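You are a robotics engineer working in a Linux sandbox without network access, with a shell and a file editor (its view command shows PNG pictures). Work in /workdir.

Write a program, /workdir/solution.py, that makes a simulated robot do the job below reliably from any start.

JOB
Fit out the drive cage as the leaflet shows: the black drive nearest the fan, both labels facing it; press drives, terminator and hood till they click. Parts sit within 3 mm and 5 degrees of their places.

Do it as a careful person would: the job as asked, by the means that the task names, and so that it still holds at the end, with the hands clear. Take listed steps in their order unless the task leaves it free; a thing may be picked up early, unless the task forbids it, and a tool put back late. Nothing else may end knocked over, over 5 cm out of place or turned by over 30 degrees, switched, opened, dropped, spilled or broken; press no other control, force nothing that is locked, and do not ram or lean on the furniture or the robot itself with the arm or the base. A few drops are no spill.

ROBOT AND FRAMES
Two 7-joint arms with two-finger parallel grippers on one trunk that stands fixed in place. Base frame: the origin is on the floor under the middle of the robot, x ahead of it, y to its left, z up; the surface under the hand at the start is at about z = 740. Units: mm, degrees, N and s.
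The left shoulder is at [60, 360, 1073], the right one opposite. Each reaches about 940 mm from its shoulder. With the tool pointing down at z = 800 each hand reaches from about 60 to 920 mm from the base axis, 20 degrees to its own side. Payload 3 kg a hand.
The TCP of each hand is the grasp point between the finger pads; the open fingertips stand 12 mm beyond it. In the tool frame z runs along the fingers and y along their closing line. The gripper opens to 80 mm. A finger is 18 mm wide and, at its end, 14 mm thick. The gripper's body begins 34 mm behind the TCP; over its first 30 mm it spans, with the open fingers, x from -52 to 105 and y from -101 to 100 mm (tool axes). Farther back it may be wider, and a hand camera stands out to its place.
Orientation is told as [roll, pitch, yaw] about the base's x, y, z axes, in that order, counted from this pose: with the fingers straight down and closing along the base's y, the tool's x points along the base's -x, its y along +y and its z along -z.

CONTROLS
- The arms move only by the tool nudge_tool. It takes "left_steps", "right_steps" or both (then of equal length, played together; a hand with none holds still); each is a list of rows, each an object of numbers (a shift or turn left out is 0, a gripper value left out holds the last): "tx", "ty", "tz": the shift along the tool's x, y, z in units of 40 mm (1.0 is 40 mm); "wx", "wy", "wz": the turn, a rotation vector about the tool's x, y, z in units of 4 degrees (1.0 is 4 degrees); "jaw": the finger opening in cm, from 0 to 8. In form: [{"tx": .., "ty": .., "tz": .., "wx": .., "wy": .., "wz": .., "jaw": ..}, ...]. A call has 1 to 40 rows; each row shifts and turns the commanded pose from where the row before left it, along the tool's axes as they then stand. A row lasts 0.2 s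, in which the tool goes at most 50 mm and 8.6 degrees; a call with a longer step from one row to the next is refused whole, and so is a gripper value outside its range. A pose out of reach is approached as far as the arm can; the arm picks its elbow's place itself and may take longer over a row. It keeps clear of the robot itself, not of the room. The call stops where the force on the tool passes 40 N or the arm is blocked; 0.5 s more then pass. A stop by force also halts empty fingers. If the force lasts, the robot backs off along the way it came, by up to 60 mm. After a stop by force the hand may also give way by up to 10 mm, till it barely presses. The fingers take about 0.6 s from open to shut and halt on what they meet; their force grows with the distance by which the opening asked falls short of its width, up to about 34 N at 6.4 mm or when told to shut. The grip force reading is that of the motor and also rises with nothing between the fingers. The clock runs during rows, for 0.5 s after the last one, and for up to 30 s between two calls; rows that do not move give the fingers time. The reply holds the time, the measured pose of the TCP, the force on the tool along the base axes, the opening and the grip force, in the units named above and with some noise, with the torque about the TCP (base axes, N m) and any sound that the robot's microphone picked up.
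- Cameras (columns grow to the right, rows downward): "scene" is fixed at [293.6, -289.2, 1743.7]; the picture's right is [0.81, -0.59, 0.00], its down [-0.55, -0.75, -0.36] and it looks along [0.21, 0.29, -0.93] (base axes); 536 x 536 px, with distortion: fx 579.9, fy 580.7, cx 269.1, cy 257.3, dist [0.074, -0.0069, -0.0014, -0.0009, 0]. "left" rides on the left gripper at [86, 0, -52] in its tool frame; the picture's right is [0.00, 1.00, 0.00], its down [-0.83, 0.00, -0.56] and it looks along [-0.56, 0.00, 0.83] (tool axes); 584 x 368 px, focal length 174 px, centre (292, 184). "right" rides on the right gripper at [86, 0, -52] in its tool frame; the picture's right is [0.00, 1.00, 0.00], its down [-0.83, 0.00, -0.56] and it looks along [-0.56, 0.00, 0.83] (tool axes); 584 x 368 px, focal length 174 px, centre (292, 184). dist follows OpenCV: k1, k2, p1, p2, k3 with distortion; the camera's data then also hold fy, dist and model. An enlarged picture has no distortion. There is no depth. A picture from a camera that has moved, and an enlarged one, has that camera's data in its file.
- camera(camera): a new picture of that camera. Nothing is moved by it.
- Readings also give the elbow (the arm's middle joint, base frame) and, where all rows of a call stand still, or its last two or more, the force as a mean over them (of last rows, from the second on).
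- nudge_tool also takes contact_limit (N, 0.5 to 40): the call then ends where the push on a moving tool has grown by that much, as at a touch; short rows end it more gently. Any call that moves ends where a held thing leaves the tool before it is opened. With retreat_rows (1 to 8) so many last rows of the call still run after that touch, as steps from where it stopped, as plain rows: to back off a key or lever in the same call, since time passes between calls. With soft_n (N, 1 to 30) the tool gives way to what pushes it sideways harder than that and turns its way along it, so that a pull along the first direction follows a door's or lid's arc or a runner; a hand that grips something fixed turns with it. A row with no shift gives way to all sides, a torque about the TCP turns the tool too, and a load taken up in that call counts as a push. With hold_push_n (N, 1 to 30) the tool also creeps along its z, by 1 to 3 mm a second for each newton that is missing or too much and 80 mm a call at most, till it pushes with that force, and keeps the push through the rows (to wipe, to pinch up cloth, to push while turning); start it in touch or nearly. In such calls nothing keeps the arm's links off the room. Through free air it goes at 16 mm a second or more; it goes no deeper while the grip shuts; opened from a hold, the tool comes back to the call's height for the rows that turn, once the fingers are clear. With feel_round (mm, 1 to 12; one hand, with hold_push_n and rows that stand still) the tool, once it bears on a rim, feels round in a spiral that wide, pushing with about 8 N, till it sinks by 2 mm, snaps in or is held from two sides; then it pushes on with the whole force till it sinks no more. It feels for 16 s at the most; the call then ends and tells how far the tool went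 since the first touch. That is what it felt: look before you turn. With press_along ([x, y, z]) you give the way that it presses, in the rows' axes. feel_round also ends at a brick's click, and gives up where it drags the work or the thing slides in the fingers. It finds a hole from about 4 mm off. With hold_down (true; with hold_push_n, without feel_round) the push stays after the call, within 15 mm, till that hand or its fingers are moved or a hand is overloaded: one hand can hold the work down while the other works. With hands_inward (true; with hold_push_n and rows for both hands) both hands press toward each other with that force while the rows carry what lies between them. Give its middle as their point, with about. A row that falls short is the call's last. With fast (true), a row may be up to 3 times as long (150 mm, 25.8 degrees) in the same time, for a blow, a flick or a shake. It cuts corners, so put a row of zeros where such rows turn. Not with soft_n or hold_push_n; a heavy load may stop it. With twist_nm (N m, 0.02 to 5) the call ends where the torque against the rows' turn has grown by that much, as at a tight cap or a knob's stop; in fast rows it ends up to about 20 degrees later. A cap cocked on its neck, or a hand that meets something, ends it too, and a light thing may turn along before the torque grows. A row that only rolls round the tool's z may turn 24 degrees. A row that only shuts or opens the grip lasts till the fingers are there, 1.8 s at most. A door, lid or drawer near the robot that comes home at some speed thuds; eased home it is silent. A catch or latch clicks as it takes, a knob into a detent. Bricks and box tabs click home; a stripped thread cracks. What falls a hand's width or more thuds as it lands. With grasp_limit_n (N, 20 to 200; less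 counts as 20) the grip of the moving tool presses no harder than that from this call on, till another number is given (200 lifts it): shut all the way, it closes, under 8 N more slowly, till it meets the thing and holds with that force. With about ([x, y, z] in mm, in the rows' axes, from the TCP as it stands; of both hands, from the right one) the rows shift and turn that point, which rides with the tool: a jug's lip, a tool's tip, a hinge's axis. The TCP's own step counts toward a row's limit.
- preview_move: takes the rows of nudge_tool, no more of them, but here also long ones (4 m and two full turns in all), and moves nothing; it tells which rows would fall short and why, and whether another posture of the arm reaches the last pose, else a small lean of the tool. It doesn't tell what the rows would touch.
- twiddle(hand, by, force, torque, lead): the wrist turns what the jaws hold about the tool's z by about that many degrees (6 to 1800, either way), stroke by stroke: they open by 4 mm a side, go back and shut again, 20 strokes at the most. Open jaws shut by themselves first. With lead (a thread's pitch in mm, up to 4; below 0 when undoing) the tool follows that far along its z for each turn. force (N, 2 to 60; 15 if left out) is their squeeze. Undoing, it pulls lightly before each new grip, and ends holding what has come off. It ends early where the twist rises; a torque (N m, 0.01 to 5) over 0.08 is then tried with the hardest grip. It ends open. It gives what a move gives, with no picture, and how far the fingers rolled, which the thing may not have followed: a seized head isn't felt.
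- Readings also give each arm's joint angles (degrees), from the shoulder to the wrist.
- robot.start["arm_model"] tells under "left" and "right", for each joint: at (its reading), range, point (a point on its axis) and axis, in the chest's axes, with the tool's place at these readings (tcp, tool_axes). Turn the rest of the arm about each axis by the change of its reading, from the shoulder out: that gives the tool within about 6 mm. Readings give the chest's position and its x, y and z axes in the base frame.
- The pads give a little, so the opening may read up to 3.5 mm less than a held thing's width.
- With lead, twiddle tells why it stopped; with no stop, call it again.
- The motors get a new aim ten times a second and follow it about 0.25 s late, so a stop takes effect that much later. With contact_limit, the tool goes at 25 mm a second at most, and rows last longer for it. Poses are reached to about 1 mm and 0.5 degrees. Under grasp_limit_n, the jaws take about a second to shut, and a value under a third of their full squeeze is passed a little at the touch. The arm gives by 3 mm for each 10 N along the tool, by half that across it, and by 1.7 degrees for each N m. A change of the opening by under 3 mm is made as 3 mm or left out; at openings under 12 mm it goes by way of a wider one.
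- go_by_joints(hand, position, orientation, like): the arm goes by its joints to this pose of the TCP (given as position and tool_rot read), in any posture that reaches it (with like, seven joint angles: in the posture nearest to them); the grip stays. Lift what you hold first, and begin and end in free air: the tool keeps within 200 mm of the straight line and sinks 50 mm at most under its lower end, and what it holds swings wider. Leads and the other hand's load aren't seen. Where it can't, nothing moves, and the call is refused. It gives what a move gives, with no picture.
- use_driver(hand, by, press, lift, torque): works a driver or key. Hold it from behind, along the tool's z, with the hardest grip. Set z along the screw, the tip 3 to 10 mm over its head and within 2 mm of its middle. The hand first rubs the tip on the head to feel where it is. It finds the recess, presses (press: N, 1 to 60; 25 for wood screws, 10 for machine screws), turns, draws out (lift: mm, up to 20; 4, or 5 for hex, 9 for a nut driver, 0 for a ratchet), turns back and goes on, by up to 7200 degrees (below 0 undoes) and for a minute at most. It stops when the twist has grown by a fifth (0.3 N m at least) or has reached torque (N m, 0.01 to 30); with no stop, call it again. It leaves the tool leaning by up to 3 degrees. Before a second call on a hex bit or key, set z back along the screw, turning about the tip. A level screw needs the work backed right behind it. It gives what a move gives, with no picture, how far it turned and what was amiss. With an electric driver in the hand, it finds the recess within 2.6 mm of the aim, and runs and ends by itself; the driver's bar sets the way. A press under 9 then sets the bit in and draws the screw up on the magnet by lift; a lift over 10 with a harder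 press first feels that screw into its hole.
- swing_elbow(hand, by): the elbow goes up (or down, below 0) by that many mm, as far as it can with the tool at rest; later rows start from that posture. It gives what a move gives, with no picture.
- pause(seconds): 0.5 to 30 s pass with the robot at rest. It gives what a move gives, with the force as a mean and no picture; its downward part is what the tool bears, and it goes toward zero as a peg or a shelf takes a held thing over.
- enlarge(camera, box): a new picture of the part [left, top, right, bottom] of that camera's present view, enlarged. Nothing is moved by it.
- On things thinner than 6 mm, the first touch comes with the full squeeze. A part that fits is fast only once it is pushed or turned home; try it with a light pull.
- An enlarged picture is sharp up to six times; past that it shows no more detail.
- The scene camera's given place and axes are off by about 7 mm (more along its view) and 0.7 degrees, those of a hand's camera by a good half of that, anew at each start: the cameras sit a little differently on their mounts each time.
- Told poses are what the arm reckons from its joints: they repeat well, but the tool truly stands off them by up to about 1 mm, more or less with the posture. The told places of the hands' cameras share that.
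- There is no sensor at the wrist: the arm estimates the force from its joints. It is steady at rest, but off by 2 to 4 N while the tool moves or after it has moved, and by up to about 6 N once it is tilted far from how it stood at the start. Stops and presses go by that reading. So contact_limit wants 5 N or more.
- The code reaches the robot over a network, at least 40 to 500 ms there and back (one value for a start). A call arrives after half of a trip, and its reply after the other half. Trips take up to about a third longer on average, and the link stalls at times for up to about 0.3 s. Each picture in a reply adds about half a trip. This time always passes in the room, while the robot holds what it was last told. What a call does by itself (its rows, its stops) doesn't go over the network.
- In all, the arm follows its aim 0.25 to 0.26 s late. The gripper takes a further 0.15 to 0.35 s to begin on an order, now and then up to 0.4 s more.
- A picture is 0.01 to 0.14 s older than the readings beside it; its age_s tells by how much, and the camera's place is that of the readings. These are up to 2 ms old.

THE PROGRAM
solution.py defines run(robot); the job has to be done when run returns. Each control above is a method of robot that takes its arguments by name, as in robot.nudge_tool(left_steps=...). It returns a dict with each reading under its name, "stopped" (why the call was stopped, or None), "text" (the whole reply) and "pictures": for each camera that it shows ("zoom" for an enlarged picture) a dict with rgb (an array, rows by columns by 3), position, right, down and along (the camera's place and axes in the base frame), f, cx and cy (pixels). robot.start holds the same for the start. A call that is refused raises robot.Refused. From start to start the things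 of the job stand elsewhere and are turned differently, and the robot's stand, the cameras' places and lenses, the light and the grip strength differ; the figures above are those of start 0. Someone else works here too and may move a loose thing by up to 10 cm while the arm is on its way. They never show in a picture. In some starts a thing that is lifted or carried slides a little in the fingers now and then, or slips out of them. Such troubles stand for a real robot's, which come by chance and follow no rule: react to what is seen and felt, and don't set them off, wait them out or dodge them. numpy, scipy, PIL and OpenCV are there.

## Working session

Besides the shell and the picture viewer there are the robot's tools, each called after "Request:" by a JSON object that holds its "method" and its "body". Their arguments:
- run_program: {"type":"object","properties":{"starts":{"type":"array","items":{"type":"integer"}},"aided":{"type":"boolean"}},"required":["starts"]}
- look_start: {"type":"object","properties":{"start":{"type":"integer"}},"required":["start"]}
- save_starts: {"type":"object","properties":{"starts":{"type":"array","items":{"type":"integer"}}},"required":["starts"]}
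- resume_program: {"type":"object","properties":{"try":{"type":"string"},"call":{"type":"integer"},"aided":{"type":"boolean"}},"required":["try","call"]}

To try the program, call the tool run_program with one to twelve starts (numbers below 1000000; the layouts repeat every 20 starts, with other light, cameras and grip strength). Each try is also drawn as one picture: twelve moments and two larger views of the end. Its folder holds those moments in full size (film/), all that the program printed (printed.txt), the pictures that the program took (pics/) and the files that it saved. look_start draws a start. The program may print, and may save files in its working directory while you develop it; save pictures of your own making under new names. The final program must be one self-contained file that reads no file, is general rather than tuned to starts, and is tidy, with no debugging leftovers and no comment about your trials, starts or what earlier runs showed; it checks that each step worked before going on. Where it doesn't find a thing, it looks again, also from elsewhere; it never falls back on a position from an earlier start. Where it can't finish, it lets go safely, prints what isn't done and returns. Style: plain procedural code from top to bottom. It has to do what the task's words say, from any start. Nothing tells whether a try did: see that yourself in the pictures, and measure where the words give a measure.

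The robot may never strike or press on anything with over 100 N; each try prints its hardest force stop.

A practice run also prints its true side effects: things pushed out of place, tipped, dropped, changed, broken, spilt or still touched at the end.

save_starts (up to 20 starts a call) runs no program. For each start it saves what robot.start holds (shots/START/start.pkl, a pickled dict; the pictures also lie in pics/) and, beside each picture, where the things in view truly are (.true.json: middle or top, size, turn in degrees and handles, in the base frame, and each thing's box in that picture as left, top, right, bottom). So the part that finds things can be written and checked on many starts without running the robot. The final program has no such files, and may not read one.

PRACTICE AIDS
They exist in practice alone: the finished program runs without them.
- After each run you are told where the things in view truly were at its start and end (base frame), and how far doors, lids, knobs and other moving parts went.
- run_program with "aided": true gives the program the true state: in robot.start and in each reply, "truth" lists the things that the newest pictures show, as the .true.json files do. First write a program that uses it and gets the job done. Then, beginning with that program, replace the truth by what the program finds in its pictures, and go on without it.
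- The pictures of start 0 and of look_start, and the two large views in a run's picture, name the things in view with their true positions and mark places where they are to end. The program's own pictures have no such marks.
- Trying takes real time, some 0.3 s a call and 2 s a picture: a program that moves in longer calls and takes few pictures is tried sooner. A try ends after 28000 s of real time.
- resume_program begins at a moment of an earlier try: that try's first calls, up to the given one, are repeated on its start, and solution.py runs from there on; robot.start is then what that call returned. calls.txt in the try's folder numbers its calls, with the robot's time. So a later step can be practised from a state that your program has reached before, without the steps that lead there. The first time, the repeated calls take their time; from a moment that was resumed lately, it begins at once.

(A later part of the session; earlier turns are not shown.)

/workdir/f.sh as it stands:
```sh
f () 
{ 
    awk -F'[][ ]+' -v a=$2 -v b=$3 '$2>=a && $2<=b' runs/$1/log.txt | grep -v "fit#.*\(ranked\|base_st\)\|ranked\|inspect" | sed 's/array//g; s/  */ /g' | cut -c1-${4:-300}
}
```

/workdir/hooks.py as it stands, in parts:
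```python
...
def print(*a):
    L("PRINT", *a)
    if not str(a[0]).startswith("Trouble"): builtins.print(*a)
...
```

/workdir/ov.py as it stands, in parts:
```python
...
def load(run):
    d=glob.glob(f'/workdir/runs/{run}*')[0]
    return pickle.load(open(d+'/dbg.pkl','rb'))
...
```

View /workdir/v/m.png

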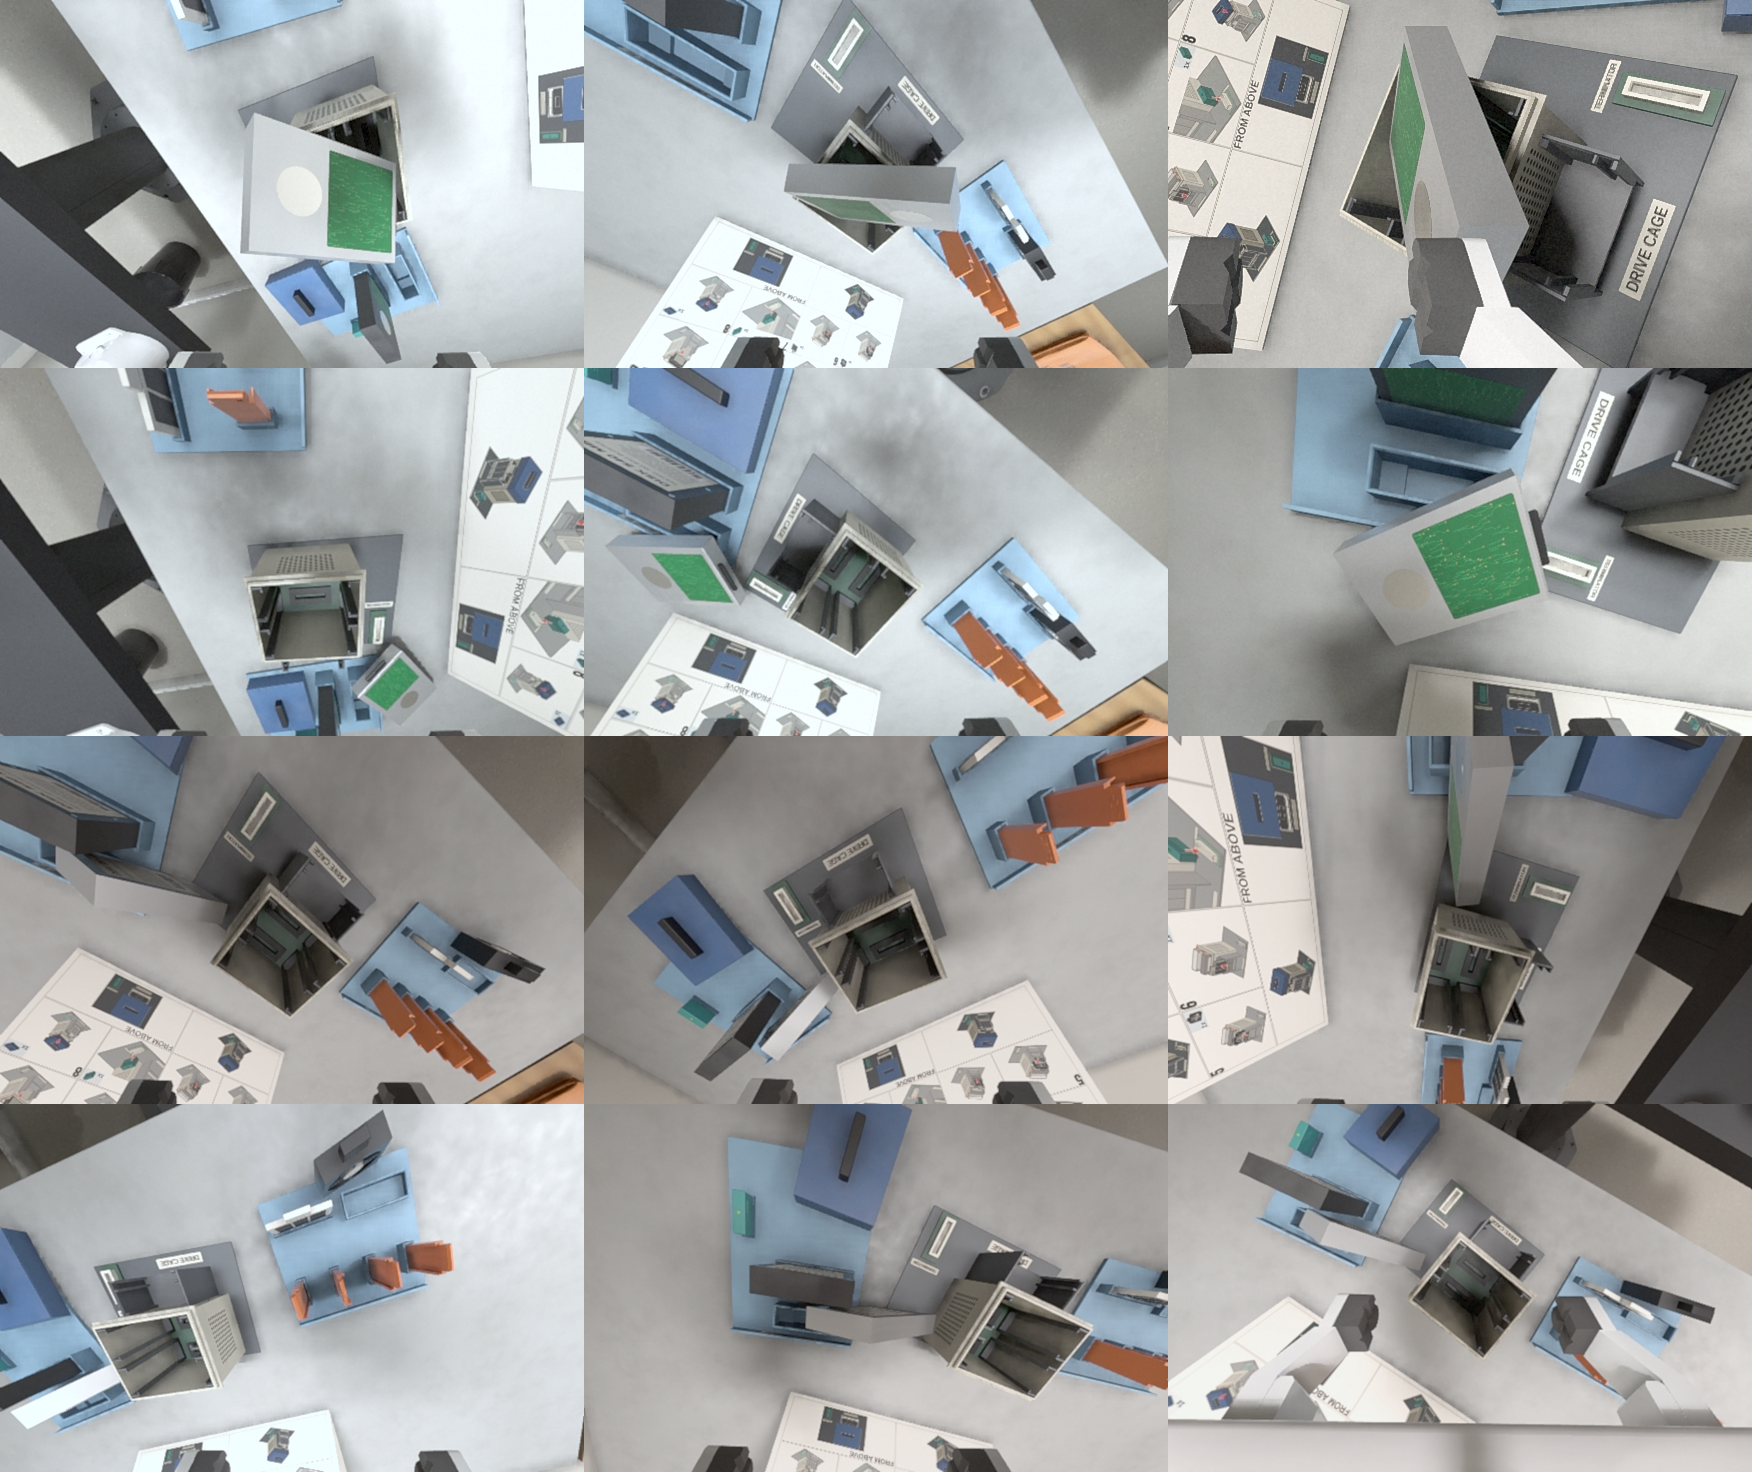

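```bash
cd /workdir && . ./f.sh; f 044_start142 135 150 260; python3 - <<'E'
import pickle
D=pickle.load(open('/workdir/runs/044_start142/dbg.pkl','rb'))
C=[l.split() for l in open('/workdir/runs/044_start142/calls.txt')];C=[int(c[0]) for c in C if c[-1] in('camera','enlarge')]
last=None
for n,p in D['pics'].items():
    t=[t['centre'] for t in p['truth'] if t['name']=='drive cage']
    if t and t!=last: print(n,C[n-1],t);last=t
E
```

```text
[136 440] seek -> err [3.52 6.25 0.4 ] tilt 89/90 at [ 899. -110. 753.] zrow [-0.01 -1. 0.01]
[136 440] next_leg -> no way
[136 440] drag silver drive
[142 489] nudge right 11 6 F [-0.7, -0.5, 2.4] w 0.0 z 779.3 TOUCH 
[143 494] nudge right 19 push6 F [1.9, 2.1, 5.3] w 0.0 z 756.4 
[144 496] drag -> err [-46.38 -19.89 0.4 ] tilt 89/90 at [ 849. -136. 753.] zrow [-0.01 -1. 0.01]
[144 496] TROUBLE in install the silver drive lay where no hand could take it
[144 496] PRINT Trouble: the silver drive lay where no hand could take it.
[144 496] GIVEUP silver drive
[144 496] install =========== black drive
[144 496] next_leg -> ('', 'right', 'cost', 0.0, 'w', 26, 'skew', ([0., 0., 0.]), 'lean', [0, 0], 'to', 'cage', ([ 0., -25., 20., 0., 0., 0.]), 'tool on part', ([ 0., 0., 141., 0., -0., 180.]))
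[148 501] fit#30 check_part black drive pic50 f=374 share=0.79 d= [-0.04 0.34 0.01 0.02 -0. -0.01]
[148 501] fit#31 check_part black drive pic50 f=374 share=0.77 d= [-0.07 0.34 0.15 0.06 0.02 0. ]
1 6 [[693.0, -99.0, 812.0]]
32 86 [[608.0, -103.0, 812.0]]
```

```bash
cd /workdir && ls && wc -l p*.py solution.py && cat build.py && cat DROPS ONLY; cat hooks.py
```

```text
CANDS
DROPS
ONLY
__pycache__
bak020
bak_c10a
bak_c10b
bak_c6a
bak_c7a
bak_c8a
build.py
c1.py
c2.py
c3.py
c4.py
c5.py
c6.py
c7.py
crop.py
d1.py
d2.py
d3.py
d4.py
d5.py
d6.py
debug.py
dev.py
dg.py
e.py
e1.py
e10.py
e11.py
e12.py
e2.py
e3.py
e9.py
ed.py
f.sh
fit1.py
fit2.py
fit3.py
fit4.py
found_a.pkl
found_b.pkl
geo.py
hooks.py
lg.py
loc.py
lost.pkl
lost.py
main.py
mm.sh
models.py
mont.py
mv.py
o1.txt
o2.txt
old_main.py
ov.py
p1_shapes.py
p2_vision.py
p3_motion.py
p4_plan.py
p5_job.py
pics
q1.py
q2.py
q3.py
r1.py
r2.py
refit.py
rk.py
rp.py
runs
shots
solution.py
sp.py
st.py
start0
t.py
t2.py
t3.py
t4.py
t5.py
t6.py
tp.py
tp2.py
tp3.py
tp4.py
tr.py
truth.py
tv.py
tv2.py
tv3.py
tv4.py
v
vis.py
w1.py
w2.py
w3.py
x1.pkl
x2.pkl
x3.pkl
x4.pkl
x_a.py
x_b.py
x_c.py
   260 p1_shapes.py
   282 p2_vision.py
   264 p3_motion.py
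   502 p4_plan.py
   336 p5_job.py
  1707 solution.py
  3351 total
import sys
src=''.join(open(f'/workdir/{f}').read() for f in('p1_shapes.py','p2_vision.py','p3_motion.py','p4_plan.py','p5_job.py'))
open('/workdir/main.py','w').write(src)
open('/workdir/solution.py','w').write(src+(open('/workdir/debug.py').read() if sys.argv[1]=='dev' else ''))
compile(open('/workdir/solution.py').read(),'solution.py','exec')
["silver drive","black drive"]
["silver drive","black drive"]
def _snap(tag):
    pickle.dump(copy.deepcopy(dict(ARMS=ARMS, WORLD=WORLD, BASE=BASE, CLICKED=CLICKED, HINTS=HINTS, keep={k: NOW.get(k) for k in ("clicks", "wall", "back")})), open(f"state_{DBG['calls']}.pkl", "wb")); return tag
def _sag(h): return "sag", round(posture(h, tool(h))[0][2] - NOW[h + "_elbow"][2]), np.array(NOW[h + "_joint angles"]).round().astype(int).tolist()
_trace("best_match", None, lambda r, shape, g, *a, **k: (_name(shape), len(g), None if r[0] is None else _st(r[0]), round(float(r[1]), 2)), 1)
_trace("calibrate", lambda h: h, lambda r, h: (untwist(ARMS[h]["mount"]), _st(WORLD["cage"])))
_trace("take_stock", lambda h, n, a: n)
_trace("discover", lambda h, n, *a: n)
def _tru(name, pose):
    TN = {'rail':'guide rail','fan':'fan cassette','filter':'dust filter','terminator':'terminator','hood':'cage hood','black drive':'black disk drive','silver drive':'silver disk drive'}
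    c = outline(name, pose).mean(0); T = [t for t in NOW.get("truth") or [] if t["name"] == TN[kind(name)] and "centre" in t]
    if not T: return "no truth"
    t = min(T, key=lambda t: np.linalg.norm(c - t["centre"]))
    return f"err {c - t['centre']} tilt {np.degrees(np.arccos(np.clip(pose[2, 2], -1, 1))):.0f}/{t.get('tilt')} at {c.round()} zrow {pose[2, :3]}"
_trace("seek", lambda n: n, lambda r, n: _tru(n, WORLD[n]))
_trace("inspect", None, lambda r, n, p: r)
_trace("ranked", None, lambda r, n, g, *a: (len(g), [(round(float(x), 2), _tru(n, p)[:44]) for p, x in r[:4]]), 1)
_trace("drag", lambda n: n, lambda r, n: _tru(n, WORLD[n]))
_trace("way_up", None, lambda r, *a: r)
_trace("next_leg", None, lambda r, n, g: _snap("no way") if not r[0] else (_snap(""), r[0]["hand"], "cost", round(float(r[0]["cost"]), 1), "w", round(float(r[0]["width"])), "skew", untwist(inv(r[0]["after"]) @ r[0]["before"])[3:], "lean", [round(float(np.degrees(np.arccos(np.clip(-(p @ r[0]["after"])[2, 2], -1, 1))))) for p in (WORLD[n], pose_of(r[1][0]) @ r[1][1])], "to", r[1][0], _st(r[1][1]), "tool on part", _st(r[0]["after"] @ DOWN)))
_trace("measure", None, lambda r, h, b, s: _tru(ARMS[h]["held"], tool(h) @ ARMS[h]["grip"]))
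_trace("straighten", None, lambda r, h: _sag(h)) if 0 else None
_trace("put_back", lambda h: h)
_trace("install", lambda n, *a: _snap("=========== " + n))
_trace("pick", None, lambda r, n, w, g: (lambda h: (h, "w", NOW[h + "_width"], "F", NOW[h + "_force"], _st(inv(ARMS[h]["grip"]) @ DOWN), *_sag(h)))(w["hand"]))
_trace("align", None, lambda r, h, b, s: (untwist(inv(pose_of(b) @ s) @ tool(h) @ ARMS[h]["grip"]), *_sag(h)))
_trace("insert", None, lambda r, h, b, s: untwist(inv(pose_of(b) @ s) @ tool(h) @ ARMS[h]["grip"]))
_trace("press", None, lambda r, h, *a: (untwist(inv(WORLD["cage"] @ SEATS[ARMS[h]["held"]]) @ tool(h) @ ARMS[h]["grip"]), NOW[h + "_force"]))
_trace("bear", None, lambda r, h, f: (np.round(NOW[h + "_force"] - f, 1), round(f[2]), untwist(inv(ARMS[h]["goal"]) @ tool(h) @ ARMS[h]["grip"])))
_trace("seated", None, lambda r, *a: r)
_trace("lower", None, lambda r, h, z: (round(tool(h)[2, 3] - z, 1), NOW[h + "_force"]))
_trace("sink", None, lambda r, *a: round(r, 1))
FRAC = (.05, 1.05)
# ---- practice drops: /workdir/DROPS holds a python expression -> set of names, given rng
if os.path.exists("/workdir/DROPS"):
    _follow, _insert, _wake = follow, insert, wake
    def wake(robot):
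        _wake(robot)
        DBG["rng"] = rng = np.random.default_rng(int(abs(hash(tuple(np.round(robot.start["pictures"]["left"]["position"], 2)))) % 2**31))
        DBG["drops"] = set(eval(open("/workdir/DROPS").read(), dict(globals(), rng=rng))); L("DROPS", DBG["drops"])
    def insert(hand, base, seat):
        if ARMS[hand]["held"] in DBG.get("drops", ()):
            DBG["drops"].remove(ARMS[hand]["held"]); DBG["frac"] = DBG["rng"].uniform(*FRAC)
        return _insert(hand, base, seat)
    def follow(hand, poses, jaw=None, **o):
        if DBG.get("frac") and ARMS[hand]["held"]:
            k = min(int(DBG.pop("frac") * len(poses)), len(poses)); L("DROP at row", k, "of", len(poses))
            poses = (list(poses) + [poses[-1]] * 4)[:k + 4]; arm = ARMS[hand]
            for first in range(0, len(poses), 40):
                batch = poses[first:first + 40]
                rows = [dict(zip(("tx", "ty", "tz", "wx", "wy", "wz"), (untwist(inv(a) @ b) / (40, 40, 40, 4, 4, 4)).tolist())) for a, b in zip([arm["aim"]] + batch, batch)]
                if first <= k - 1 < first + 40: rows[k - 1 - first]["jaw"] = min(arm["width"] / 10 + .8, 8)
                st = call("nudge_tool", **{hand + "_steps": rows})["stopped"]; arm["aim"] = tool(hand) if st else batch[-1]
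                if st: break
            return _follow(hand, [arm["aim"]], 0)
        return _follow(hand, poses, jaw, **o)

if os.path.exists("/workdir/ONLY"):
    _fit_out = fit_out
    def fit_out(to_do):
        to_do[:] = eval(open("/workdir/ONLY").read()); return _fit_out(to_do)
import builtins, warnings
warnings.filterwarnings("ignore", message="Gimbal")
def print(*a):
    L("PRINT", *a)
    if not str(a[0]).startswith("Trouble"): builtins.print(*a)
def restore(path):
    NOW.update(robot.start, robot=robot); S = pickle.load(open(path, "rb"))
    for h in ARMS: ARMS[h]["aim"] = tool(h)
    for k in ("WORLD", "BASE", "HINTS"): globals()[k].update(S[k])
    CLICKED.update(S["CLICKED"]); NOW.update(S["keep"])
    for h in ARMS: ARMS[h].update({k: v for k, v in S["ARMS"][h].items() if k != "aim"})
_glide = glide
def glide(hand, poses, jaw=None):
    try: _glide(hand, poses, jaw)
    except Trouble as e:
        if "arrive" in str(e): L("GLIDE", hand, "want", _st(poses[-1] @ DOWN), "is", _st(tool(hand) @ DOWN), NOW[hand + "_joint angles"], NOW[hand + "_force"], posture(hand, poses[-1])[2:], NOW["text"][:300])
        raise
if os.path.exists("/workdir/DROPS"):
    _attempt = attempt; DBG["fails"] = {}
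    def attempt(step, *a):
        if _attempt(step, *a): return True
        if step is not install: return False
        DBG["fails"][a[0]] = DBG["fails"].get(a[0], 0) + 1
        if DBG["fails"][a[0]] >= 5: L("GIVEUP", a[0]); return True
        return False
_trace("jaws", None, lambda r, h, o: (o, r))
```

```bash
cd /workdir && cat p1_shapes.py p2*.py
```

```text
"""Fit out the drive cage: rails, silver drive, black drive, fan, filter, terminator, hood.

Every thing is a small set of bevelled blocks. Its pose is found by laying the edges of these blocks on the
edges in the hand cameras' pictures. Poses are 4 x 4 matrices in the base frame; units are mm, degrees and N.
"""
import contextlib
import functools
import itertools

import cv2
import numpy as np
from scipy.optimize import least_squares, linear_sum_assignment
from scipy.spatial.transform import Rotation

# ---------------------------------------------------------------------------------------------- poses


def frame(at=(0, 0, 0), angles=(0, 0, 0)):
    pose = np.eye(4)
    pose[:3, :3] = Rotation.from_euler("xyz", angles, degrees=True).as_matrix()
    pose[:3, 3] = at
    return pose


def twist(step):
    """The pose for a shift and a rotation vector."""
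    pose = frame(step[:3])
    pose[:3, :3] = Rotation.from_rotvec(step[3:], degrees=True).as_matrix()
    return pose


def untwist(pose):
    return np.r_[pose[:3, 3], Rotation.from_matrix(pose[:3, :3]).as_rotvec(degrees=True)]


def raised(pose, by, up=(0, 0, 1)):
    return frame(np.multiply(by, up)) @ pose


def carry(pose, points):
    points = np.asarray(points, float)
    return points @ pose[..., :3, :3].swapaxes(-1, -2) + (pose[:, None, :3, 3] if pose.ndim > 2 else pose[:3, 3])


def unit(vectors):
    return vectors / np.maximum(np.linalg.norm(vectors, axis=-1, keepdims=True), 1e-9)


def dot(first, second):
    return (first * second).sum(-1, keepdims=True)


def wrap(angle):
    return (angle + 180) % 360 - 180


def heading(pose):
    return np.degrees(np.arctan2(pose[..., 1, 0], pose[..., 0, 0]))


inv = np.linalg.inv
DOWN, HALF_TURN = frame(angles=(0, 180, 0)), frame(angles=(0, 0, 180))
LOT = np.random.default_rng(0)

# --------------------------------------------------------------------------------------------- shapes

TABLE = 740.0
GREY, SLATE, CREAM, WHITE = (175, 175, 175), (85, 85, 90), (190, 186, 165), (210, 207, 195)
GREEN, STEEL, ORANGE, BLACK = (60, 85, 68), (105, 135, 155), (150, 78, 42), (50, 50, 51)
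SILVER, TEAL, NAVY, PAPER = (185, 185, 185), (75, 145, 130), (85, 110, 155), (235, 232, 225)
MESH, BOARD = (120, 121, 124), (48, 115, 66)


def block(x, y, z, colour, bevel=(0, 0, 0, 0), rise=0):
    """A box; over its top `rise` mm the sides at x[0], x[1], y[0] and y[1] draw in by `bevel`."""
    inset = [*(bevel[:2] if x[0] < x[1] else bevel[1::-1]), *(bevel[2:] if y[0] < y[1] else bevel[:1:-1])]
    body = [[*sorted(x), *sorted(y), z[0], z[1] - rise, 0, 0, 0, 0, *colour]]
    return body + ([[*sorted(x), *sorted(y), z[1] - rise, z[1], *inset, *colour]] if rise else [])


def slab(size, z, colour, at=(0, 0)):
    return block(at[0] + np.array([-.5, .5]) * size[0], at[1] + np.array([-.5, .5]) * size[1], z, colour)


def walls(outer, inner, z, colour, at=(0, 0), bevel=0, rise=0):
    (x, y), (a, b), (c, d) = at, np.divide(outer, 2), np.divide(inner, 2)
    blocks = []
    for s in (-1, 1):
        blocks += block((x + s * c, x + s * a), (y - b, y + b), z, colour, (0, bevel, bevel, bevel), rise)
        blocks += block((x - a, x + a), (y + s * d, y + s * b), z, colour, (bevel, bevel, 0, bevel), rise)
    return blocks


def cage_blocks():
    """The origin is on the table under the middle of the drive well; the fan is towards -y."""
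    blocks = slab((220, 178), (0, 6), SLATE, (25, -32)) + slab((111.2, 94), (6, 12), GREEN)
    blocks += walls((117.3, 100), (111.2, 93.8), (6, 144.9), CREAM, bevel=1.3, rise=2)
    blocks += walls((124.2, 107), (116, 99), (133.8, 136.8), CREAM)
    for bay in (-25, 25):
        blocks += walls((64.7, 25.7), (47, 8), (12, 19.2), SLATE, (0, bay + 5.2))
        for s, t in itertools.product((-1, 1), (-1, 1)):
            blocks += block((s * 44.5, s * 55.6), (bay + t * 16.9, bay + t * 19.7), (12, 143.9), SLATE,
                            (0, 0, 1.2, 0), 2)
            blocks += block((s * 44.5, s * 47), (bay + t * 14.4, bay + t * 16.9), (12, 143.9), SLATE,
                            (0, 1.2, 0, 0), 2)
    for s in (-1, 1):
        blocks += block((s * 40.4, s * 43.6), (-50, -93.3), (6, 109.7), SLATE, (1.25, 0, 0, 0), 2)
        for y, bevel in (((-50, -54.6), (0, 1.25)), ((-80.3, -83.5), (1, 1)), ((-90.1, -93.3), (1.25, 0))):
            blocks += block((s * 35.6, s * 40.4), y, (44.7, 109.7), SLATE, (0, 0, *bevel), 2)
    blocks += block((-40.4, 40.4), (-93.3, -50), (39, 44.7), SLATE)
    blocks += slab((26, 61.8), (6, 11.5), GREEN, (108.2, -87))
    blocks += walls((14.7, 48.9), (8, 42.2), (11.5, 21.5), WHITE, (108.2, -87))
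    return blocks + slab((70.3, 13.2), (6, 6.3), WHITE, (0, -108)) + slab((44.2, 8.2), (6, 6.3), WHITE, (108.2, -46.9))


def rail_holder_blocks():
    blocks = slab((210.3, 180), (0, 8.6), STEEL) + block((-103.2, 103.2), (85.4, 89.1), (8.6, 26.9), STEEL)
    for x in (-78.3, -26.1, 26.1, 78.3):
        blocks += walls((14.9, 39.9), (10.1, 35.2), (8.6, 43.2), STEEL, (x, 38.1))
    blocks += walls((87.4, 32.1), (83, 27.7), (8.6, 23.1), STEEL, (-52.2, -50.2))
    return blocks + walls((87.4, 12.6), (83, 8.2), (8.6, 31.1), STEEL, (52.2, -50.2))


def drive_holder_blocks():
    blocks = slab((200, 250.5), (0, 8.2), STEEL) + block((-98.2, 98.2), (120.7, 124.4), (8.2, 26.2), STEEL)
    for y in (24.1, 84.3):
        blocks += walls((109.1, 33.5), (104.2, 28.4), (8.2, 48.7), STEEL, (-30.1, y))
    return blocks + walls((16.7, 51.3), (7.8, 42.6), (8.2, 17.7), STEEL, (72.2, -40.1))


def rail_blocks():
    """The groove opens towards +x."""
    blocks = block((-4, 0), (-13.4, 13.4), (0, 146), ORANGE, (0, 2.2, 1.4, 1.4), 3.6)
    for s in (-1, 1):
        blocks += block((-4, 4), (s * 13.4, s * 16.5), (0, 127.8), ORANGE, (0, 0, 2, 0), 2.3)
    return blocks


def drive_blocks(colour):
    """The label faces -y; the plug hangs below the origin."""
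    return (slab((101.6, 26), (0, 147), colour) + block((-39.1, 39.1), (-13.1, -13), (33.8, 134), PAPER)
            + block((-44, 44), (13, 13.1), (4, 74), BOARD) + slab((46, 7), (-7, 0), BLACK, (0, 5.2)))


def filter_blocks():
    blocks = slab((80, 6), (0, 7), WHITE) + slab((80, 6), (73, 80), WHITE) + slab((29.6, 5.7), (80, 102), WHITE)
    for x, width in ((-36.5, 7), (-11, 2), (11, 2), (36.5, 7)):
        blocks += slab((width, 6), (7, 73), WHITE, (x, 0))
    return blocks + slab((66, 4), (7, 73), MESH)


def solid(blocks):
    """The faces of the blocks as planes, and points along the edges that stand out, with their directions."""
    rows = np.array(blocks, float)
    corners = np.array([[(b[i] + k * (1 - 2 * i) * b[6 + i], b[2 + j] + k * (1 - 2 * j) * b[8 + j], b[4 + k])
                         for k, j, i in itertools.product((0, 1), repeat=3)] for b in rows])
    normals = np.zeros((len(rows), 6, 3))
    for side in range(6):
        normals[:, side, side // 2] = 2 * (side % 2) - 1
    normals[:, :4, 2] = rows[:, 6:10] / (rows[:, 5] - rows[:, 4])[:, None]
    normals = unit(normals)
    shape = dict(normals=normals, offsets=np.einsum("bfc,bkc->bfk", normals, corners).max(2), colours=rows[:, 10:],
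                 lows=corners.min(1), highs=corners.max(1), low=corners.min((0, 1)), high=corners.max((0, 1)))
    points, along = [], []
    for box, (a, bit) in itertools.product(corners, itertools.product(range(8), (1, 2, 4))):
        edge = box[a | bit] - box[a]
        length = np.linalg.norm(edge)
        if length > 1.2:
            count = max(1, int(length / (1.5 + length / 60)))
            points += [box[a] + edge * (i + .5) / count for i in range(count)]
            along += [edge / length] * count
    points, along = np.array(points), np.array(along)
    u = unit(np.cross(along, (.37, .51, .77)))
    buried = sum(distance(shape, points + .03 * (np.cos(a) * u + np.sin(a) * np.cross(along, u))) < 0
                 for a in np.arange(24) * np.pi / 12)
    return dict(shape, points=points[buried < 12], along=along[buried < 12])


def distance(shape, points):
    """About how far the points lie outside the shape."""
    above = shape["normals"].transpose(1, 0, 2) @ points.T - shape["offsets"].T[:, :, None]
    return above.max(0).min(0)


@functools.cache
def gripper(opening):
    """The hand with its camera and fingers, in the tool frame; all but the fingers with some room to spare."""
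    blocks = (block((-57, -25), (-23, 23), (-83, -42), GREY)
              + block((25, 80), (-9, 9), (-108, -67), GREY) + block((69, 113), (-19, 19), (-91, -46), GREY)
              + slab((100, 100), (-250, -105), GREY) + slab((64, 204), (-148, -105), GREY))
    return solid(blocks + hand_blocks(opening, 0))


def hand_blocks(opening, margin):
    """The palm and the fingers, which show in the hand camera's pictures."""
    blocks = slab((54, 208), (-105, -33), GREY)
    for s in (-1, 1):
        pad, back = s * (opening / 2 - margin / 3), s * (opening / 2 + 14.5 + margin)
        blocks += block((-9 - margin, 9 + margin), (pad, back), (-10, 12 + margin), BLACK)
        blocks += block((-10.5 - margin, 10.5 + margin), (pad + s * 6, back + s * 14.5), (-36, -8), GREY,
                        (0, 0, 0, 13), 16)
    return blocks


SHAPES = {
    "cage": solid(cage_blocks()),
    "rail holder": solid(rail_holder_blocks()),
    "drive holder": solid(drive_holder_blocks()),
    "rail": solid(rail_blocks()),
    "silver drive": solid(drive_blocks(SILVER)),
    "black drive": solid(drive_blocks(BLACK)),
    "fan": solid(slab((80.4, 25.2), (0, 79.3), BLACK) + slab((29.8, 10.9), (79.3, 101.5), BLACK)),
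    "filter": solid(filter_blocks()),
    "terminator": solid(slab((15, 47.1), (0, 30.6), TEAL) + slab((5.7, 39.7), (-6.2, 0), SILVER)),
    "hood": solid(walls((124, 106.8), (118, 100.8), (0, 32), NAVY) + slab((124, 106.8), (32, 34.3), NAVY)
                  + slab((58.2, 11.8), (34.3, 53.6), BLACK)),
}


STOCK = {
    "rail holder": {**{f"rail {i + 1}": frame((x, 38.1, 9.6), (0, 0, 180 * (x > 0)))
                       for i, x in enumerate((-78.3, -26.1, 26.1, 78.3))},
                    "fan": frame((-52.2, -50.2, 9.6)), "filter": frame((52.2, -50.2, 9.6))},
    "drive holder": {"silver drive": frame((-30.1, 84.3, 17.6)), "black drive": frame((-30.1, 24.1, 17.6)),
                     "terminator": frame((72.2, -40.1, 19.4)), "hood": frame((-30, -65, 9.4))},
}


def joined(pieces):
    """One shape made of several, each with its pose."""
    normals = [shape["normals"] @ pose[:3, :3].T for shape, pose in pieces]
    offsets = [shape["offsets"] + turned @ pose[:3, 3] for turned, (shape, pose) in zip(normals, pieces)]
    points = np.concatenate([carry(pose, shape["points"]) for shape, pose in pieces])
    return dict(normals=np.concatenate(normals), offsets=np.concatenate(offsets),
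                points=points, low=points.min(0), high=points.max(0),
                along=np.concatenate([shape["along"] @ pose[:3, :3].T for shape, pose in pieces]),
                colours=np.concatenate([shape["colours"] for shape, _ in pieces]))


def kind(name):
    return name.rstrip(" 1234")


def shape_of(name):
    return SHAPES[kind(name)]


def standing(pose, height=TABLE):
    """The pose, set upright at this height."""
    return frame((*pose[:2, 3], height), (0, 0, heading(pose)))


def middle_of(shape):
    return (shape["low"] + shape["high"]) / 2


def outline(name, pose):
    """The corners of the box round a thing."""
    return carry(pose, list(itertools.product(*zip(shape_of(name)["low"], shape_of(name)["high"]))))



# --------------------------------------------------------------------------------------------- vision


def tint(colours):
    return np.log((colours[..., ::2] + 14) / (colours[..., 1:2] + 14))


def prepare(shot, pose, screen):
    """A picture with its gradients. `screen` lists the shapes, with poses, that ride in front of the camera."""
    image = cv2.GaussianBlur(shot["rgb"].astype(np.float32), (0, 0), .8)
    slopes = [cv2.Sobel(image, -1, *axis, scale=1 / 8) for axis in ((1, 0), (0, 1))]
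    grain = np.percentile(np.sqrt((slopes[0] ** 2 + slopes[1] ** 2).mean(2)), 35)
    faint = .008 * cv2.GaussianBlur(image.mean(2), (0, 0), 2) + 1.7 * np.float32(grain) + .1
    return dict(rgb=shot["rgb"], slopes=slopes, faint=faint, tint=tint(image), pose=pose, screen=screen, f=shot["f"],
                centre=np.array([shot["cx"], shot["cy"]]) - .5, size=np.array(shot["rgb"].shape[1::-1]))


def project(picture, points):
    local = carry(inv(picture["pose"]), points)
    return picture["centre"] + picture["f"] * local[..., :2] / np.maximum(local[..., 2:], 1)


def rays_through(picture, pixels):
    return unit(np.c_[(pixels - picture["centre"]) / picture["f"], np.ones(len(pixels))]) @ picture["pose"][:3, :3].T


def sample(image, pixels):
    return cv2.remap(image, pixels.astype(np.float32), None, cv2.INTER_LINEAR, borderMode=cv2.BORDER_CONSTANT)


def cast(scene, origin, rays):
    """How far each ray goes into the scene, and the colour and normal of the face that it meets."""
    depth, face = np.full(len(rays), np.inf), np.full((len(rays), 6), np.nan)
    for shape, pose in scene:
        middle = carry(pose, middle_of(shape)) - origin
        radius = np.linalg.norm(shape["high"] - shape["low"]) / 2
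        near = np.flatnonzero(np.linalg.norm(np.cross(rays, middle), axis=1) < radius)
        normals = shape["normals"] @ pose[:3, :3].T
        gap = (shape["offsets"] + normals @ (pose[:3, 3] - origin)).astype(np.float32)
        slope = (normals @ rays[near].T + 1e-9).astype(np.float32)
        length = gap[:, :, None] / slope
        entries = np.where(slope < 0, length, 0)
        enter, leave = entries.max(1), np.where(slope < 0, np.inf, length).min(1)
        enter[(enter > leave) | (enter <= 0)] = np.inf
        hit = np.flatnonzero(enter.min(0) < depth[near])
        first = enter[:, hit].argmin(0)
        depth[near[hit]] = enter[first, hit]
        face[near[hit]] = np.c_[shape["colours"][first], normals[first, entries[first, :, hit].argmax(1)]]
    return depth, face


def edges_in(picture, shape, pose, scene):
    """The edge points that should show: place, pixel, normal in the picture, the colours on both sides, weight."""
    eye, scene = picture["pose"][:3, 3], scene + picture["screen"] + [(shape, pose)]
    points, along = carry(pose, shape["points"]), shape["along"] @ pose[:3, :3].T
    pixels = project(picture, points)
    tangent = project(picture, points + along) - pixels
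    span = np.linalg.norm(points - eye, axis=1)
    square = np.minimum(np.linalg.norm(tangent, axis=1) * span / picture["f"], 1)
    keep = np.flatnonzero((np.abs(pixels - picture["size"] / 2) < picture["size"] / 2 - 4).all(1) & (square > .1))
    keep = keep[np.linspace(0, len(keep) - 1, min(len(keep), 2200)).astype(int)]
    keep = keep[cast(scene, eye, unit(points[keep] - eye))[0] > span[keep] - .3]
    normal = unit(tangent[keep]) @ [[0, 1], [-1, 0]]
    beside = (pixels[keep] + np.multiply.outer((-2, -.3, .3, 2), normal)).reshape(-1, 2)
    faces = cast(scene, eye, rays_through(picture, beside))[1].reshape(4, len(keep), 6)
    change = (np.abs(np.diff(np.log(faces[..., :3] + 14), axis=0)).mean(2)
              + .2 * np.linalg.norm(np.diff(faces[..., 3:], axis=0), axis=2))
    own, crowd = np.nan_to_num(change[1], nan=.5) + .03, np.nan_to_num(change[::2]).sum(0)
    weight = square[keep] * np.clip(own / .5, .3, 1) * own / (own + 2 * crowd)
    return points[keep], pixels[keep], normal, faces[::3, :, :3], weight


def matches(picture, pixels, normal, colours, reach):
    """The clearest fitting edges of the picture across each point: their offsets in pixels and their strengths."""
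    offsets = np.arange(-reach, reach + 1.)
    tangent = normal @ [[0, 1], [-1, 0]]
    spots = pixels[:, None] + offsets[:, None] * normal[:, None]
    gx, gy = (sum(sample(s, spots + k * tangent[:, None]) for k in (-1.5, 0, 1.5)) / 3 for s in picture["slopes"])
    across, along = (gx * v[:, :1, None] + gy * v[:, 1:, None] for v in (normal, tangent))
    size = np.sqrt((across ** 2).mean(2))
    clear = np.maximum(size - 1.5 * np.sqrt((along ** 2).mean(2)), 0) ** 2
    strength = clear / (clear + sample(picture["faint"], spots) ** 2 + 1e-6)
    step = np.nan_to_num((colours[1] - colours[0]) / (colours.mean((0, 2))[:, None] + 14))
    agree = (unit(across) * unit(step)[:, None]).sum(2)
    strength *= 1 - np.clip(np.linalg.norm(step, axis=1, keepdims=True) - .7, 0, .7) * np.clip(.3 - agree, 0, 1)
    for side, wanted in zip((-2.5, 2.5), tint(colours)):
        miss = np.linalg.norm(sample(picture["tint"], spots + side * normal[:, None]) - wanted[:, None], axis=2)
        allowed = .3 + .3 * np.linalg.norm(wanted, axis=1, keepdims=True)
        strength *= .3 + .7 / (1 + np.nan_to_num(miss / allowed) ** 6)
    before, peak, after = size[:, :-2], size[:, 1:-1], size[:, 2:]
    strength = strength[:, 1:-1] * (peak > before) * (peak >= after)
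    place = offsets[1:-1] + np.clip((after - before) / np.maximum(4 * peak - 2 * after - 2 * before, 1e-9), -.5, .5)
    best = np.argsort(-strength, axis=1)[:, :6]
    return np.take_along_axis(place, best, 1), np.take_along_axis(strength, best, 1)


def fit(shape, guess, pictures, scene, spread, axes=None):
    """Lay the shape's edges on those of the pictures; gives the pose and the share of edges found.

    `spread` is the doubt about the guess, as three shifts and three turns in the frame `axes`.
    """
    if axes is None:
        axes = guess @ frame(middle_of(shape))
    spread, total, share = np.array(spread, float), np.zeros(6), 0
    for scale in (1, .2, .05):
        moved = [axes @ twist(total + nudge) @ inv(axes) for nudge in np.r_[np.zeros((1, 6)), np.diag(spread) / 100]]
        parts = []
        for picture in pictures:
            points, pixels, normal, colours, weight = edges_in(picture, shape, moved[0] @ guess, scene)
            if len(points):
                rate = np.stack([((project(picture, carry(m @ inv(moved[0]), points)) - pixels) * normal).sum(1) * 100
                                 for m in moved[1:]], 1)
                reach = int(np.clip(2.5 * scale * np.linalg.norm(rate, axis=1).max(), 7, 70))
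                places, strengths = matches(picture, pixels, normal, colours, reach)
                grain = np.maximum(.3 * picture["f"] / np.linalg.norm(points - picture["pose"][:3, 3], axis=1), 1)
                parts.append((rate / grain[:, None], weight, places / grain[:, None], strengths))
        if sum(part[1].sum() for part in parts) < 6:
            return guess, 0
        change, share = best_change(*map(np.concatenate, zip(*parts)), total / spread, scale)
        total += change * spread
    return axes @ twist(total) @ inv(axes) @ guess, share / np.mean([picture["clarity"] for picture in pictures])


def best_change(rate, weight, places, strengths, gone, scale):
    """The change of pose, in units of its doubt, that puts most points on edges: drawn by lot, then refined."""
    def agreement(changes, width, rows=slice(None)):
        miss = places[rows] - (changes @ rate[rows].T)[:, :, None]
        return strengths[rows] * np.exp(-.5 * (miss / width) ** 2), miss

    def share(changes, width, rows=slice(None)):
        return agreement(changes, width, rows)[0].max(2) @ weight[rows] / weight[rows].sum()

    # Points that alone pin down some direction count for more than those of a long edge.
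    leverage = (rate @ inv((rate.T * weight) @ rate / weight.sum() + np.eye(6) / 20) * rate).sum(1)
    weight = weight * np.sqrt(leverage + .5)
    width = max(1.5, .18 * scale * np.linalg.norm(rate, axis=1).mean())
    changes = np.zeros((1, 6))
    if scale > .1:
        drawn = np.random.default_rng(0).normal(size=(int(2000 * scale), 6)) * scale
        merit = share(drawn, width, slice(None, None, 1 + len(rate) // 200))
        changes = np.r_[changes, drawn[np.argsort(-merit)[:int(4 + 16 * scale)]]]
    for width in np.r_[np.geomspace(width, 1, 8), .9, .9]:
        pull, miss = agreement(changes, width)
        trust = pull * (weight * 120 / weight.sum() / width ** 2)[:, None] / (pull.sum(2, keepdims=True) + .2)
        normal = (rate.T * trust.sum(2)[:, None]) @ rate + np.eye(6)
        changes += np.linalg.solve(normal, ((trust * miss).sum(2) @ rate - changes - gone)[:, :, None])[:, :, 0]
    shares = share(changes, 1.2)
    best = np.argmax(shares - .003 * ((changes + gone) ** 2).sum(1))
    return changes[best], shares[best]


def search(shape, height, picture, around, radius, count):
    """Likely poses of an upright shape with its origin at this height, by its level edges as seen from above."""
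    above = np.array([0, 0, 1e4])
    span = np.linalg.norm(shape["points"] - above, axis=1)
    top = np.flatnonzero((cast([(shape, np.eye(4))], above, unit(shape["points"] - above))[0] > span - 3)
                         & (np.abs(shape["along"][:, 2]) < .01))
    top = top[np.linspace(0, len(top) - 1, min(len(top), 200)).astype(int)]
    points, lengthwise = shape["points"][top], np.abs(shape["along"][top, 0]) > .5
    extent = np.linalg.norm(points[:, :2], axis=1).max()
    cell = np.clip(extent / 55, 1.2, 2.5)
    inner, rim = int(radius / cell), int(extent / cell) + 2
    grid = np.stack(np.meshgrid(*[np.arange(-inner - rim, inner + rim + 1) * cell] * 2), 2) + around[:2]
    levels = np.round(points[:, 2] / 3).astype(int)
    layers = {}
    for level in set(levels):
        spots = project(picture, np.dstack([grid, np.full(grid.shape[:2], height + 3. * level)]))
        gx, gy = (sample(s, spots) for s in picture["slopes"])
        dx, dy = (gx * d[..., :1] + gy * d[..., 1:] for d in np.gradient(spots, axis=(1, 0)))
        turn, power = ((dx + 1j * dy) ** 2).sum(2), (gx ** 2 + gy ** 2).mean(2)
        clear = power / (power + 4 * sample(picture["faint"], spots) ** 2 + 1e-6)
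        layers[level] = (clear * turn / (np.abs(turn) + 1e-12)).astype(np.complex64)
    found = []
    for yaw in np.arange(0, 360, 3):
        score, answers = np.zeros((2 * inner + 1,) * 2, np.float32), {}
        for level, layer in layers.items():
            aligned = (layer * np.complex64(np.exp(-2j * np.radians(yaw)))).real
            for flag in (False, True):
                answer = np.maximum(-aligned if flag else aligned, 0)
                answers[level, flag] = cv2.dilate(answer * answer * answer, np.ones((3, 3)))
        shifts = np.round(carry(frame(angles=(0, 0, yaw)), points)[:, :2] / cell).astype(int) + rim
        for (x, y), level, flag in zip(shifts, levels, lengthwise):
            score += answers[level, flag][y:y + len(score), x:x + len(score)]
        score = cv2.GaussianBlur(score, (0, 0), .8)
        for y, x in np.argwhere((score == cv2.dilate(score, np.ones((9, 9)))) & (score > .6 * score.max())):
            found.append((score[y, x], yaw, *grid[y + rim, x + rim]))
    poses = []
    for _, yaw, x, y in sorted(found, reverse=True):
        if all(np.hypot(*(pose[:2, 3] - (x, y))) > 10 or abs(wrap(heading(pose) - yaw)) > 15 for pose in poses):
            poses.append(frame((x, y, height), (0, 0, yaw)))
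        if len(poses) == count:
            break
    return poses


def likeness(picture, colours, scene):
    """At half size: how much more each pixel looks like each colour than like the known scene; the scene's depth."""
    image = np.log(cv2.resize(picture["rgb"].astype(np.float32), None, None, .5, .5, cv2.INTER_AREA) + 14)
    rays = rays_through(picture, np.argwhere(image[..., 0])[:, ::-1] * 2 + .5)
    hits = [cast(scene + picture["screen"], picture["pose"][:3, 3], some) for some in np.array_split(rays, 8)]
    depth, face = (np.concatenate(part).reshape(*image.shape[:2], -1) for part in zip(*hits))
    bare = np.isinf(depth[..., 0])
    face[bare] = (*GREY, 0, 0, 1)
    image -= np.median(image[bare], 0) - np.log(np.add(GREY, 14))

    def odds(colour, shade):
        vivid = np.log(colour + 14).std(-1)
        misses = [image - np.log(colour + 14 + glare * vivid[..., None]) for glare in (0, 200)]
        return np.exp(-.5 * np.min([((miss.mean(2) - shade) / .35) ** 2 + (miss.std(2) / (doubt + .025)) ** 2
                                    for miss, doubt in zip(misses, (.2 * vivid, .12 * vivid))], 0))

    known, maps = odds(face[..., :3], .55 * face[..., 5] - .5) + .05, []
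    for colour in colours:
        expected = cv2.dilate((face[..., :3] == colour).all(2).astype(np.uint8), np.ones((3, 3)))
        maps.append(np.minimum(.6 - known / (odds(colour, -.1) + known), 1 - expected))
    return np.array(maps), depth[..., 0]


def skin(shape):
    """Points spread over a shape's faces, counted from its middle, with their colours and normals."""
    size, samples = shape["high"] - shape["low"], []
    for way in np.r_[np.eye(3), -np.eye(3)]:
        rays = unit(size * LOT.uniform(-.5, .5, (int(70 / abs(size @ way) / (1 / size).sum()) + 3, 3)) - 3e3 * way)
        depth, face = cast([(shape, np.eye(4))], middle_of(shape) + 3e3 * way, rays)
        met = np.isfinite(depth)
        samples.append(np.c_[3e3 * way + rays[met] * depth[met, None], face[met]])
    return np.split(np.concatenate(samples), 3, axis=1)


def locate(shape, pictures, scene, around, radius, count):
    """Likely poses of a shape that may lie anyhow: those at which it covers blots of its colours in all pictures."""
    half = (shape["high"] - shape["low"]) / 2
    points, colours, normals = skin(shape)
    colours, paint, counts = np.unique(colours, axis=0, return_inverse=True, return_counts=True)
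    ring = np.array([p for p in itertools.product((-1, -.6, 0, .6, 1), repeat=3) if (np.abs(p) == 1).sum() == 2])
    ring = ring * half + np.trunc(ring) * 5
    views = [(picture, *likeness(picture, colours, scene)) for picture in pictures]

    def read(picture, maps, depth, spots, layer=0):
        x, y = np.moveaxis(np.round(project(picture, spots) / 2 - .25).astype(int), -1, 0)
        inside = (x >= 0) & (y >= 0) & (x < depth.shape[1]) & (y < depth.shape[0])
        x, y, span = x * inside, y * inside, np.linalg.norm(spots - picture["pose"][:3, 3], axis=-1)
        return maps[layer, y, x] * inside * (depth[y, x] > span - 3)

    def merit(states):
        axes = Rotation.from_rotvec(states[:, 3:]).as_matrix()
        spots, beside = (local @ axes.transpose(0, 2, 1) + states[:, None, :3] for local in (points, ring))
        astray = np.abs(states[:, :2] - around[:2]).max(1) - radius
        total = -np.maximum(TABLE - 1 - spots[..., 2].min(1), astray).clip(0) / 10
        for picture, maps, depth in views:
            eye = (picture["pose"][:3, 3] - states[:, None, :3]) @ axes
            facing = np.maximum(unit(eye[:, 0]) @ normals.T, 0)
            ends = [(side * half - eye) / (ring - eye) for side in (-1, 1)]
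            outside = np.minimum(*ends).max(2) > np.maximum(*ends).min(2)
            total += (read(picture, maps, depth, spots, paint.ravel()) * facing).sum(1) / 50
            total -= (read(picture, np.maximum(maps.max(0), 0)[None], depth, beside) * outside).sum(1) / 40
        return total

    cloud, odds = LOT.uniform((-radius, -radius, 0), (radius, radius, 200), (300000, 3)) + (*around[:2], TABLE), 0
    for picture, maps, depth in views:
        blots = cv2.blur(maps[counts > len(points) / 8].max(0), (3, 3))
        too_wide = np.ones([int(np.median(half) * picture["f"] / 250) + 6] * 2)
        odds += read(picture, (blots - cv2.morphologyEx(blots, cv2.MORPH_OPEN, too_wide).clip(0))[None], depth, cloud)
    odds = odds.clip(0) ** 3 + 1e-9
    middles = LOT.choice(cloud, 1500, p=odds / odds.sum())
    states = np.c_[middles, Rotation.from_quat(LOT.normal(size=(1500, 4))).as_rotvec()]
    merits = merit(states)
    for step in np.geomspace(18, 1.5, 90):
        change = LOT.normal(size=states.shape) * LOT.uniform(0, 1.2 * step, (len(states), 1))
        turns = Rotation.from_rotvec(change[:, 3:] * 1.3 / np.linalg.norm(half)) * Rotation.from_rotvec(states[:, 3:])
        tried = np.c_[states[:, :3] + change[:, :3], turns.as_rotvec()]
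        scores = merit(tried)
        states, merits = np.where((scores > merits)[:, None], tried, states), np.maximum(scores, merits)
        keep = np.argsort(-merits)[:int(len(merits) * .97) + 3]
        states, merits = states[keep], merits[keep]
    best = []
    for state in states:
        if len(best) < count and all(np.linalg.norm((state - other)[:3]) > 15 for other in best):
            best.append(state)
    return [twist(np.r_[state[:3], np.degrees(state[3:])]) @ frame(-middle_of(shape)) for state in best]
```

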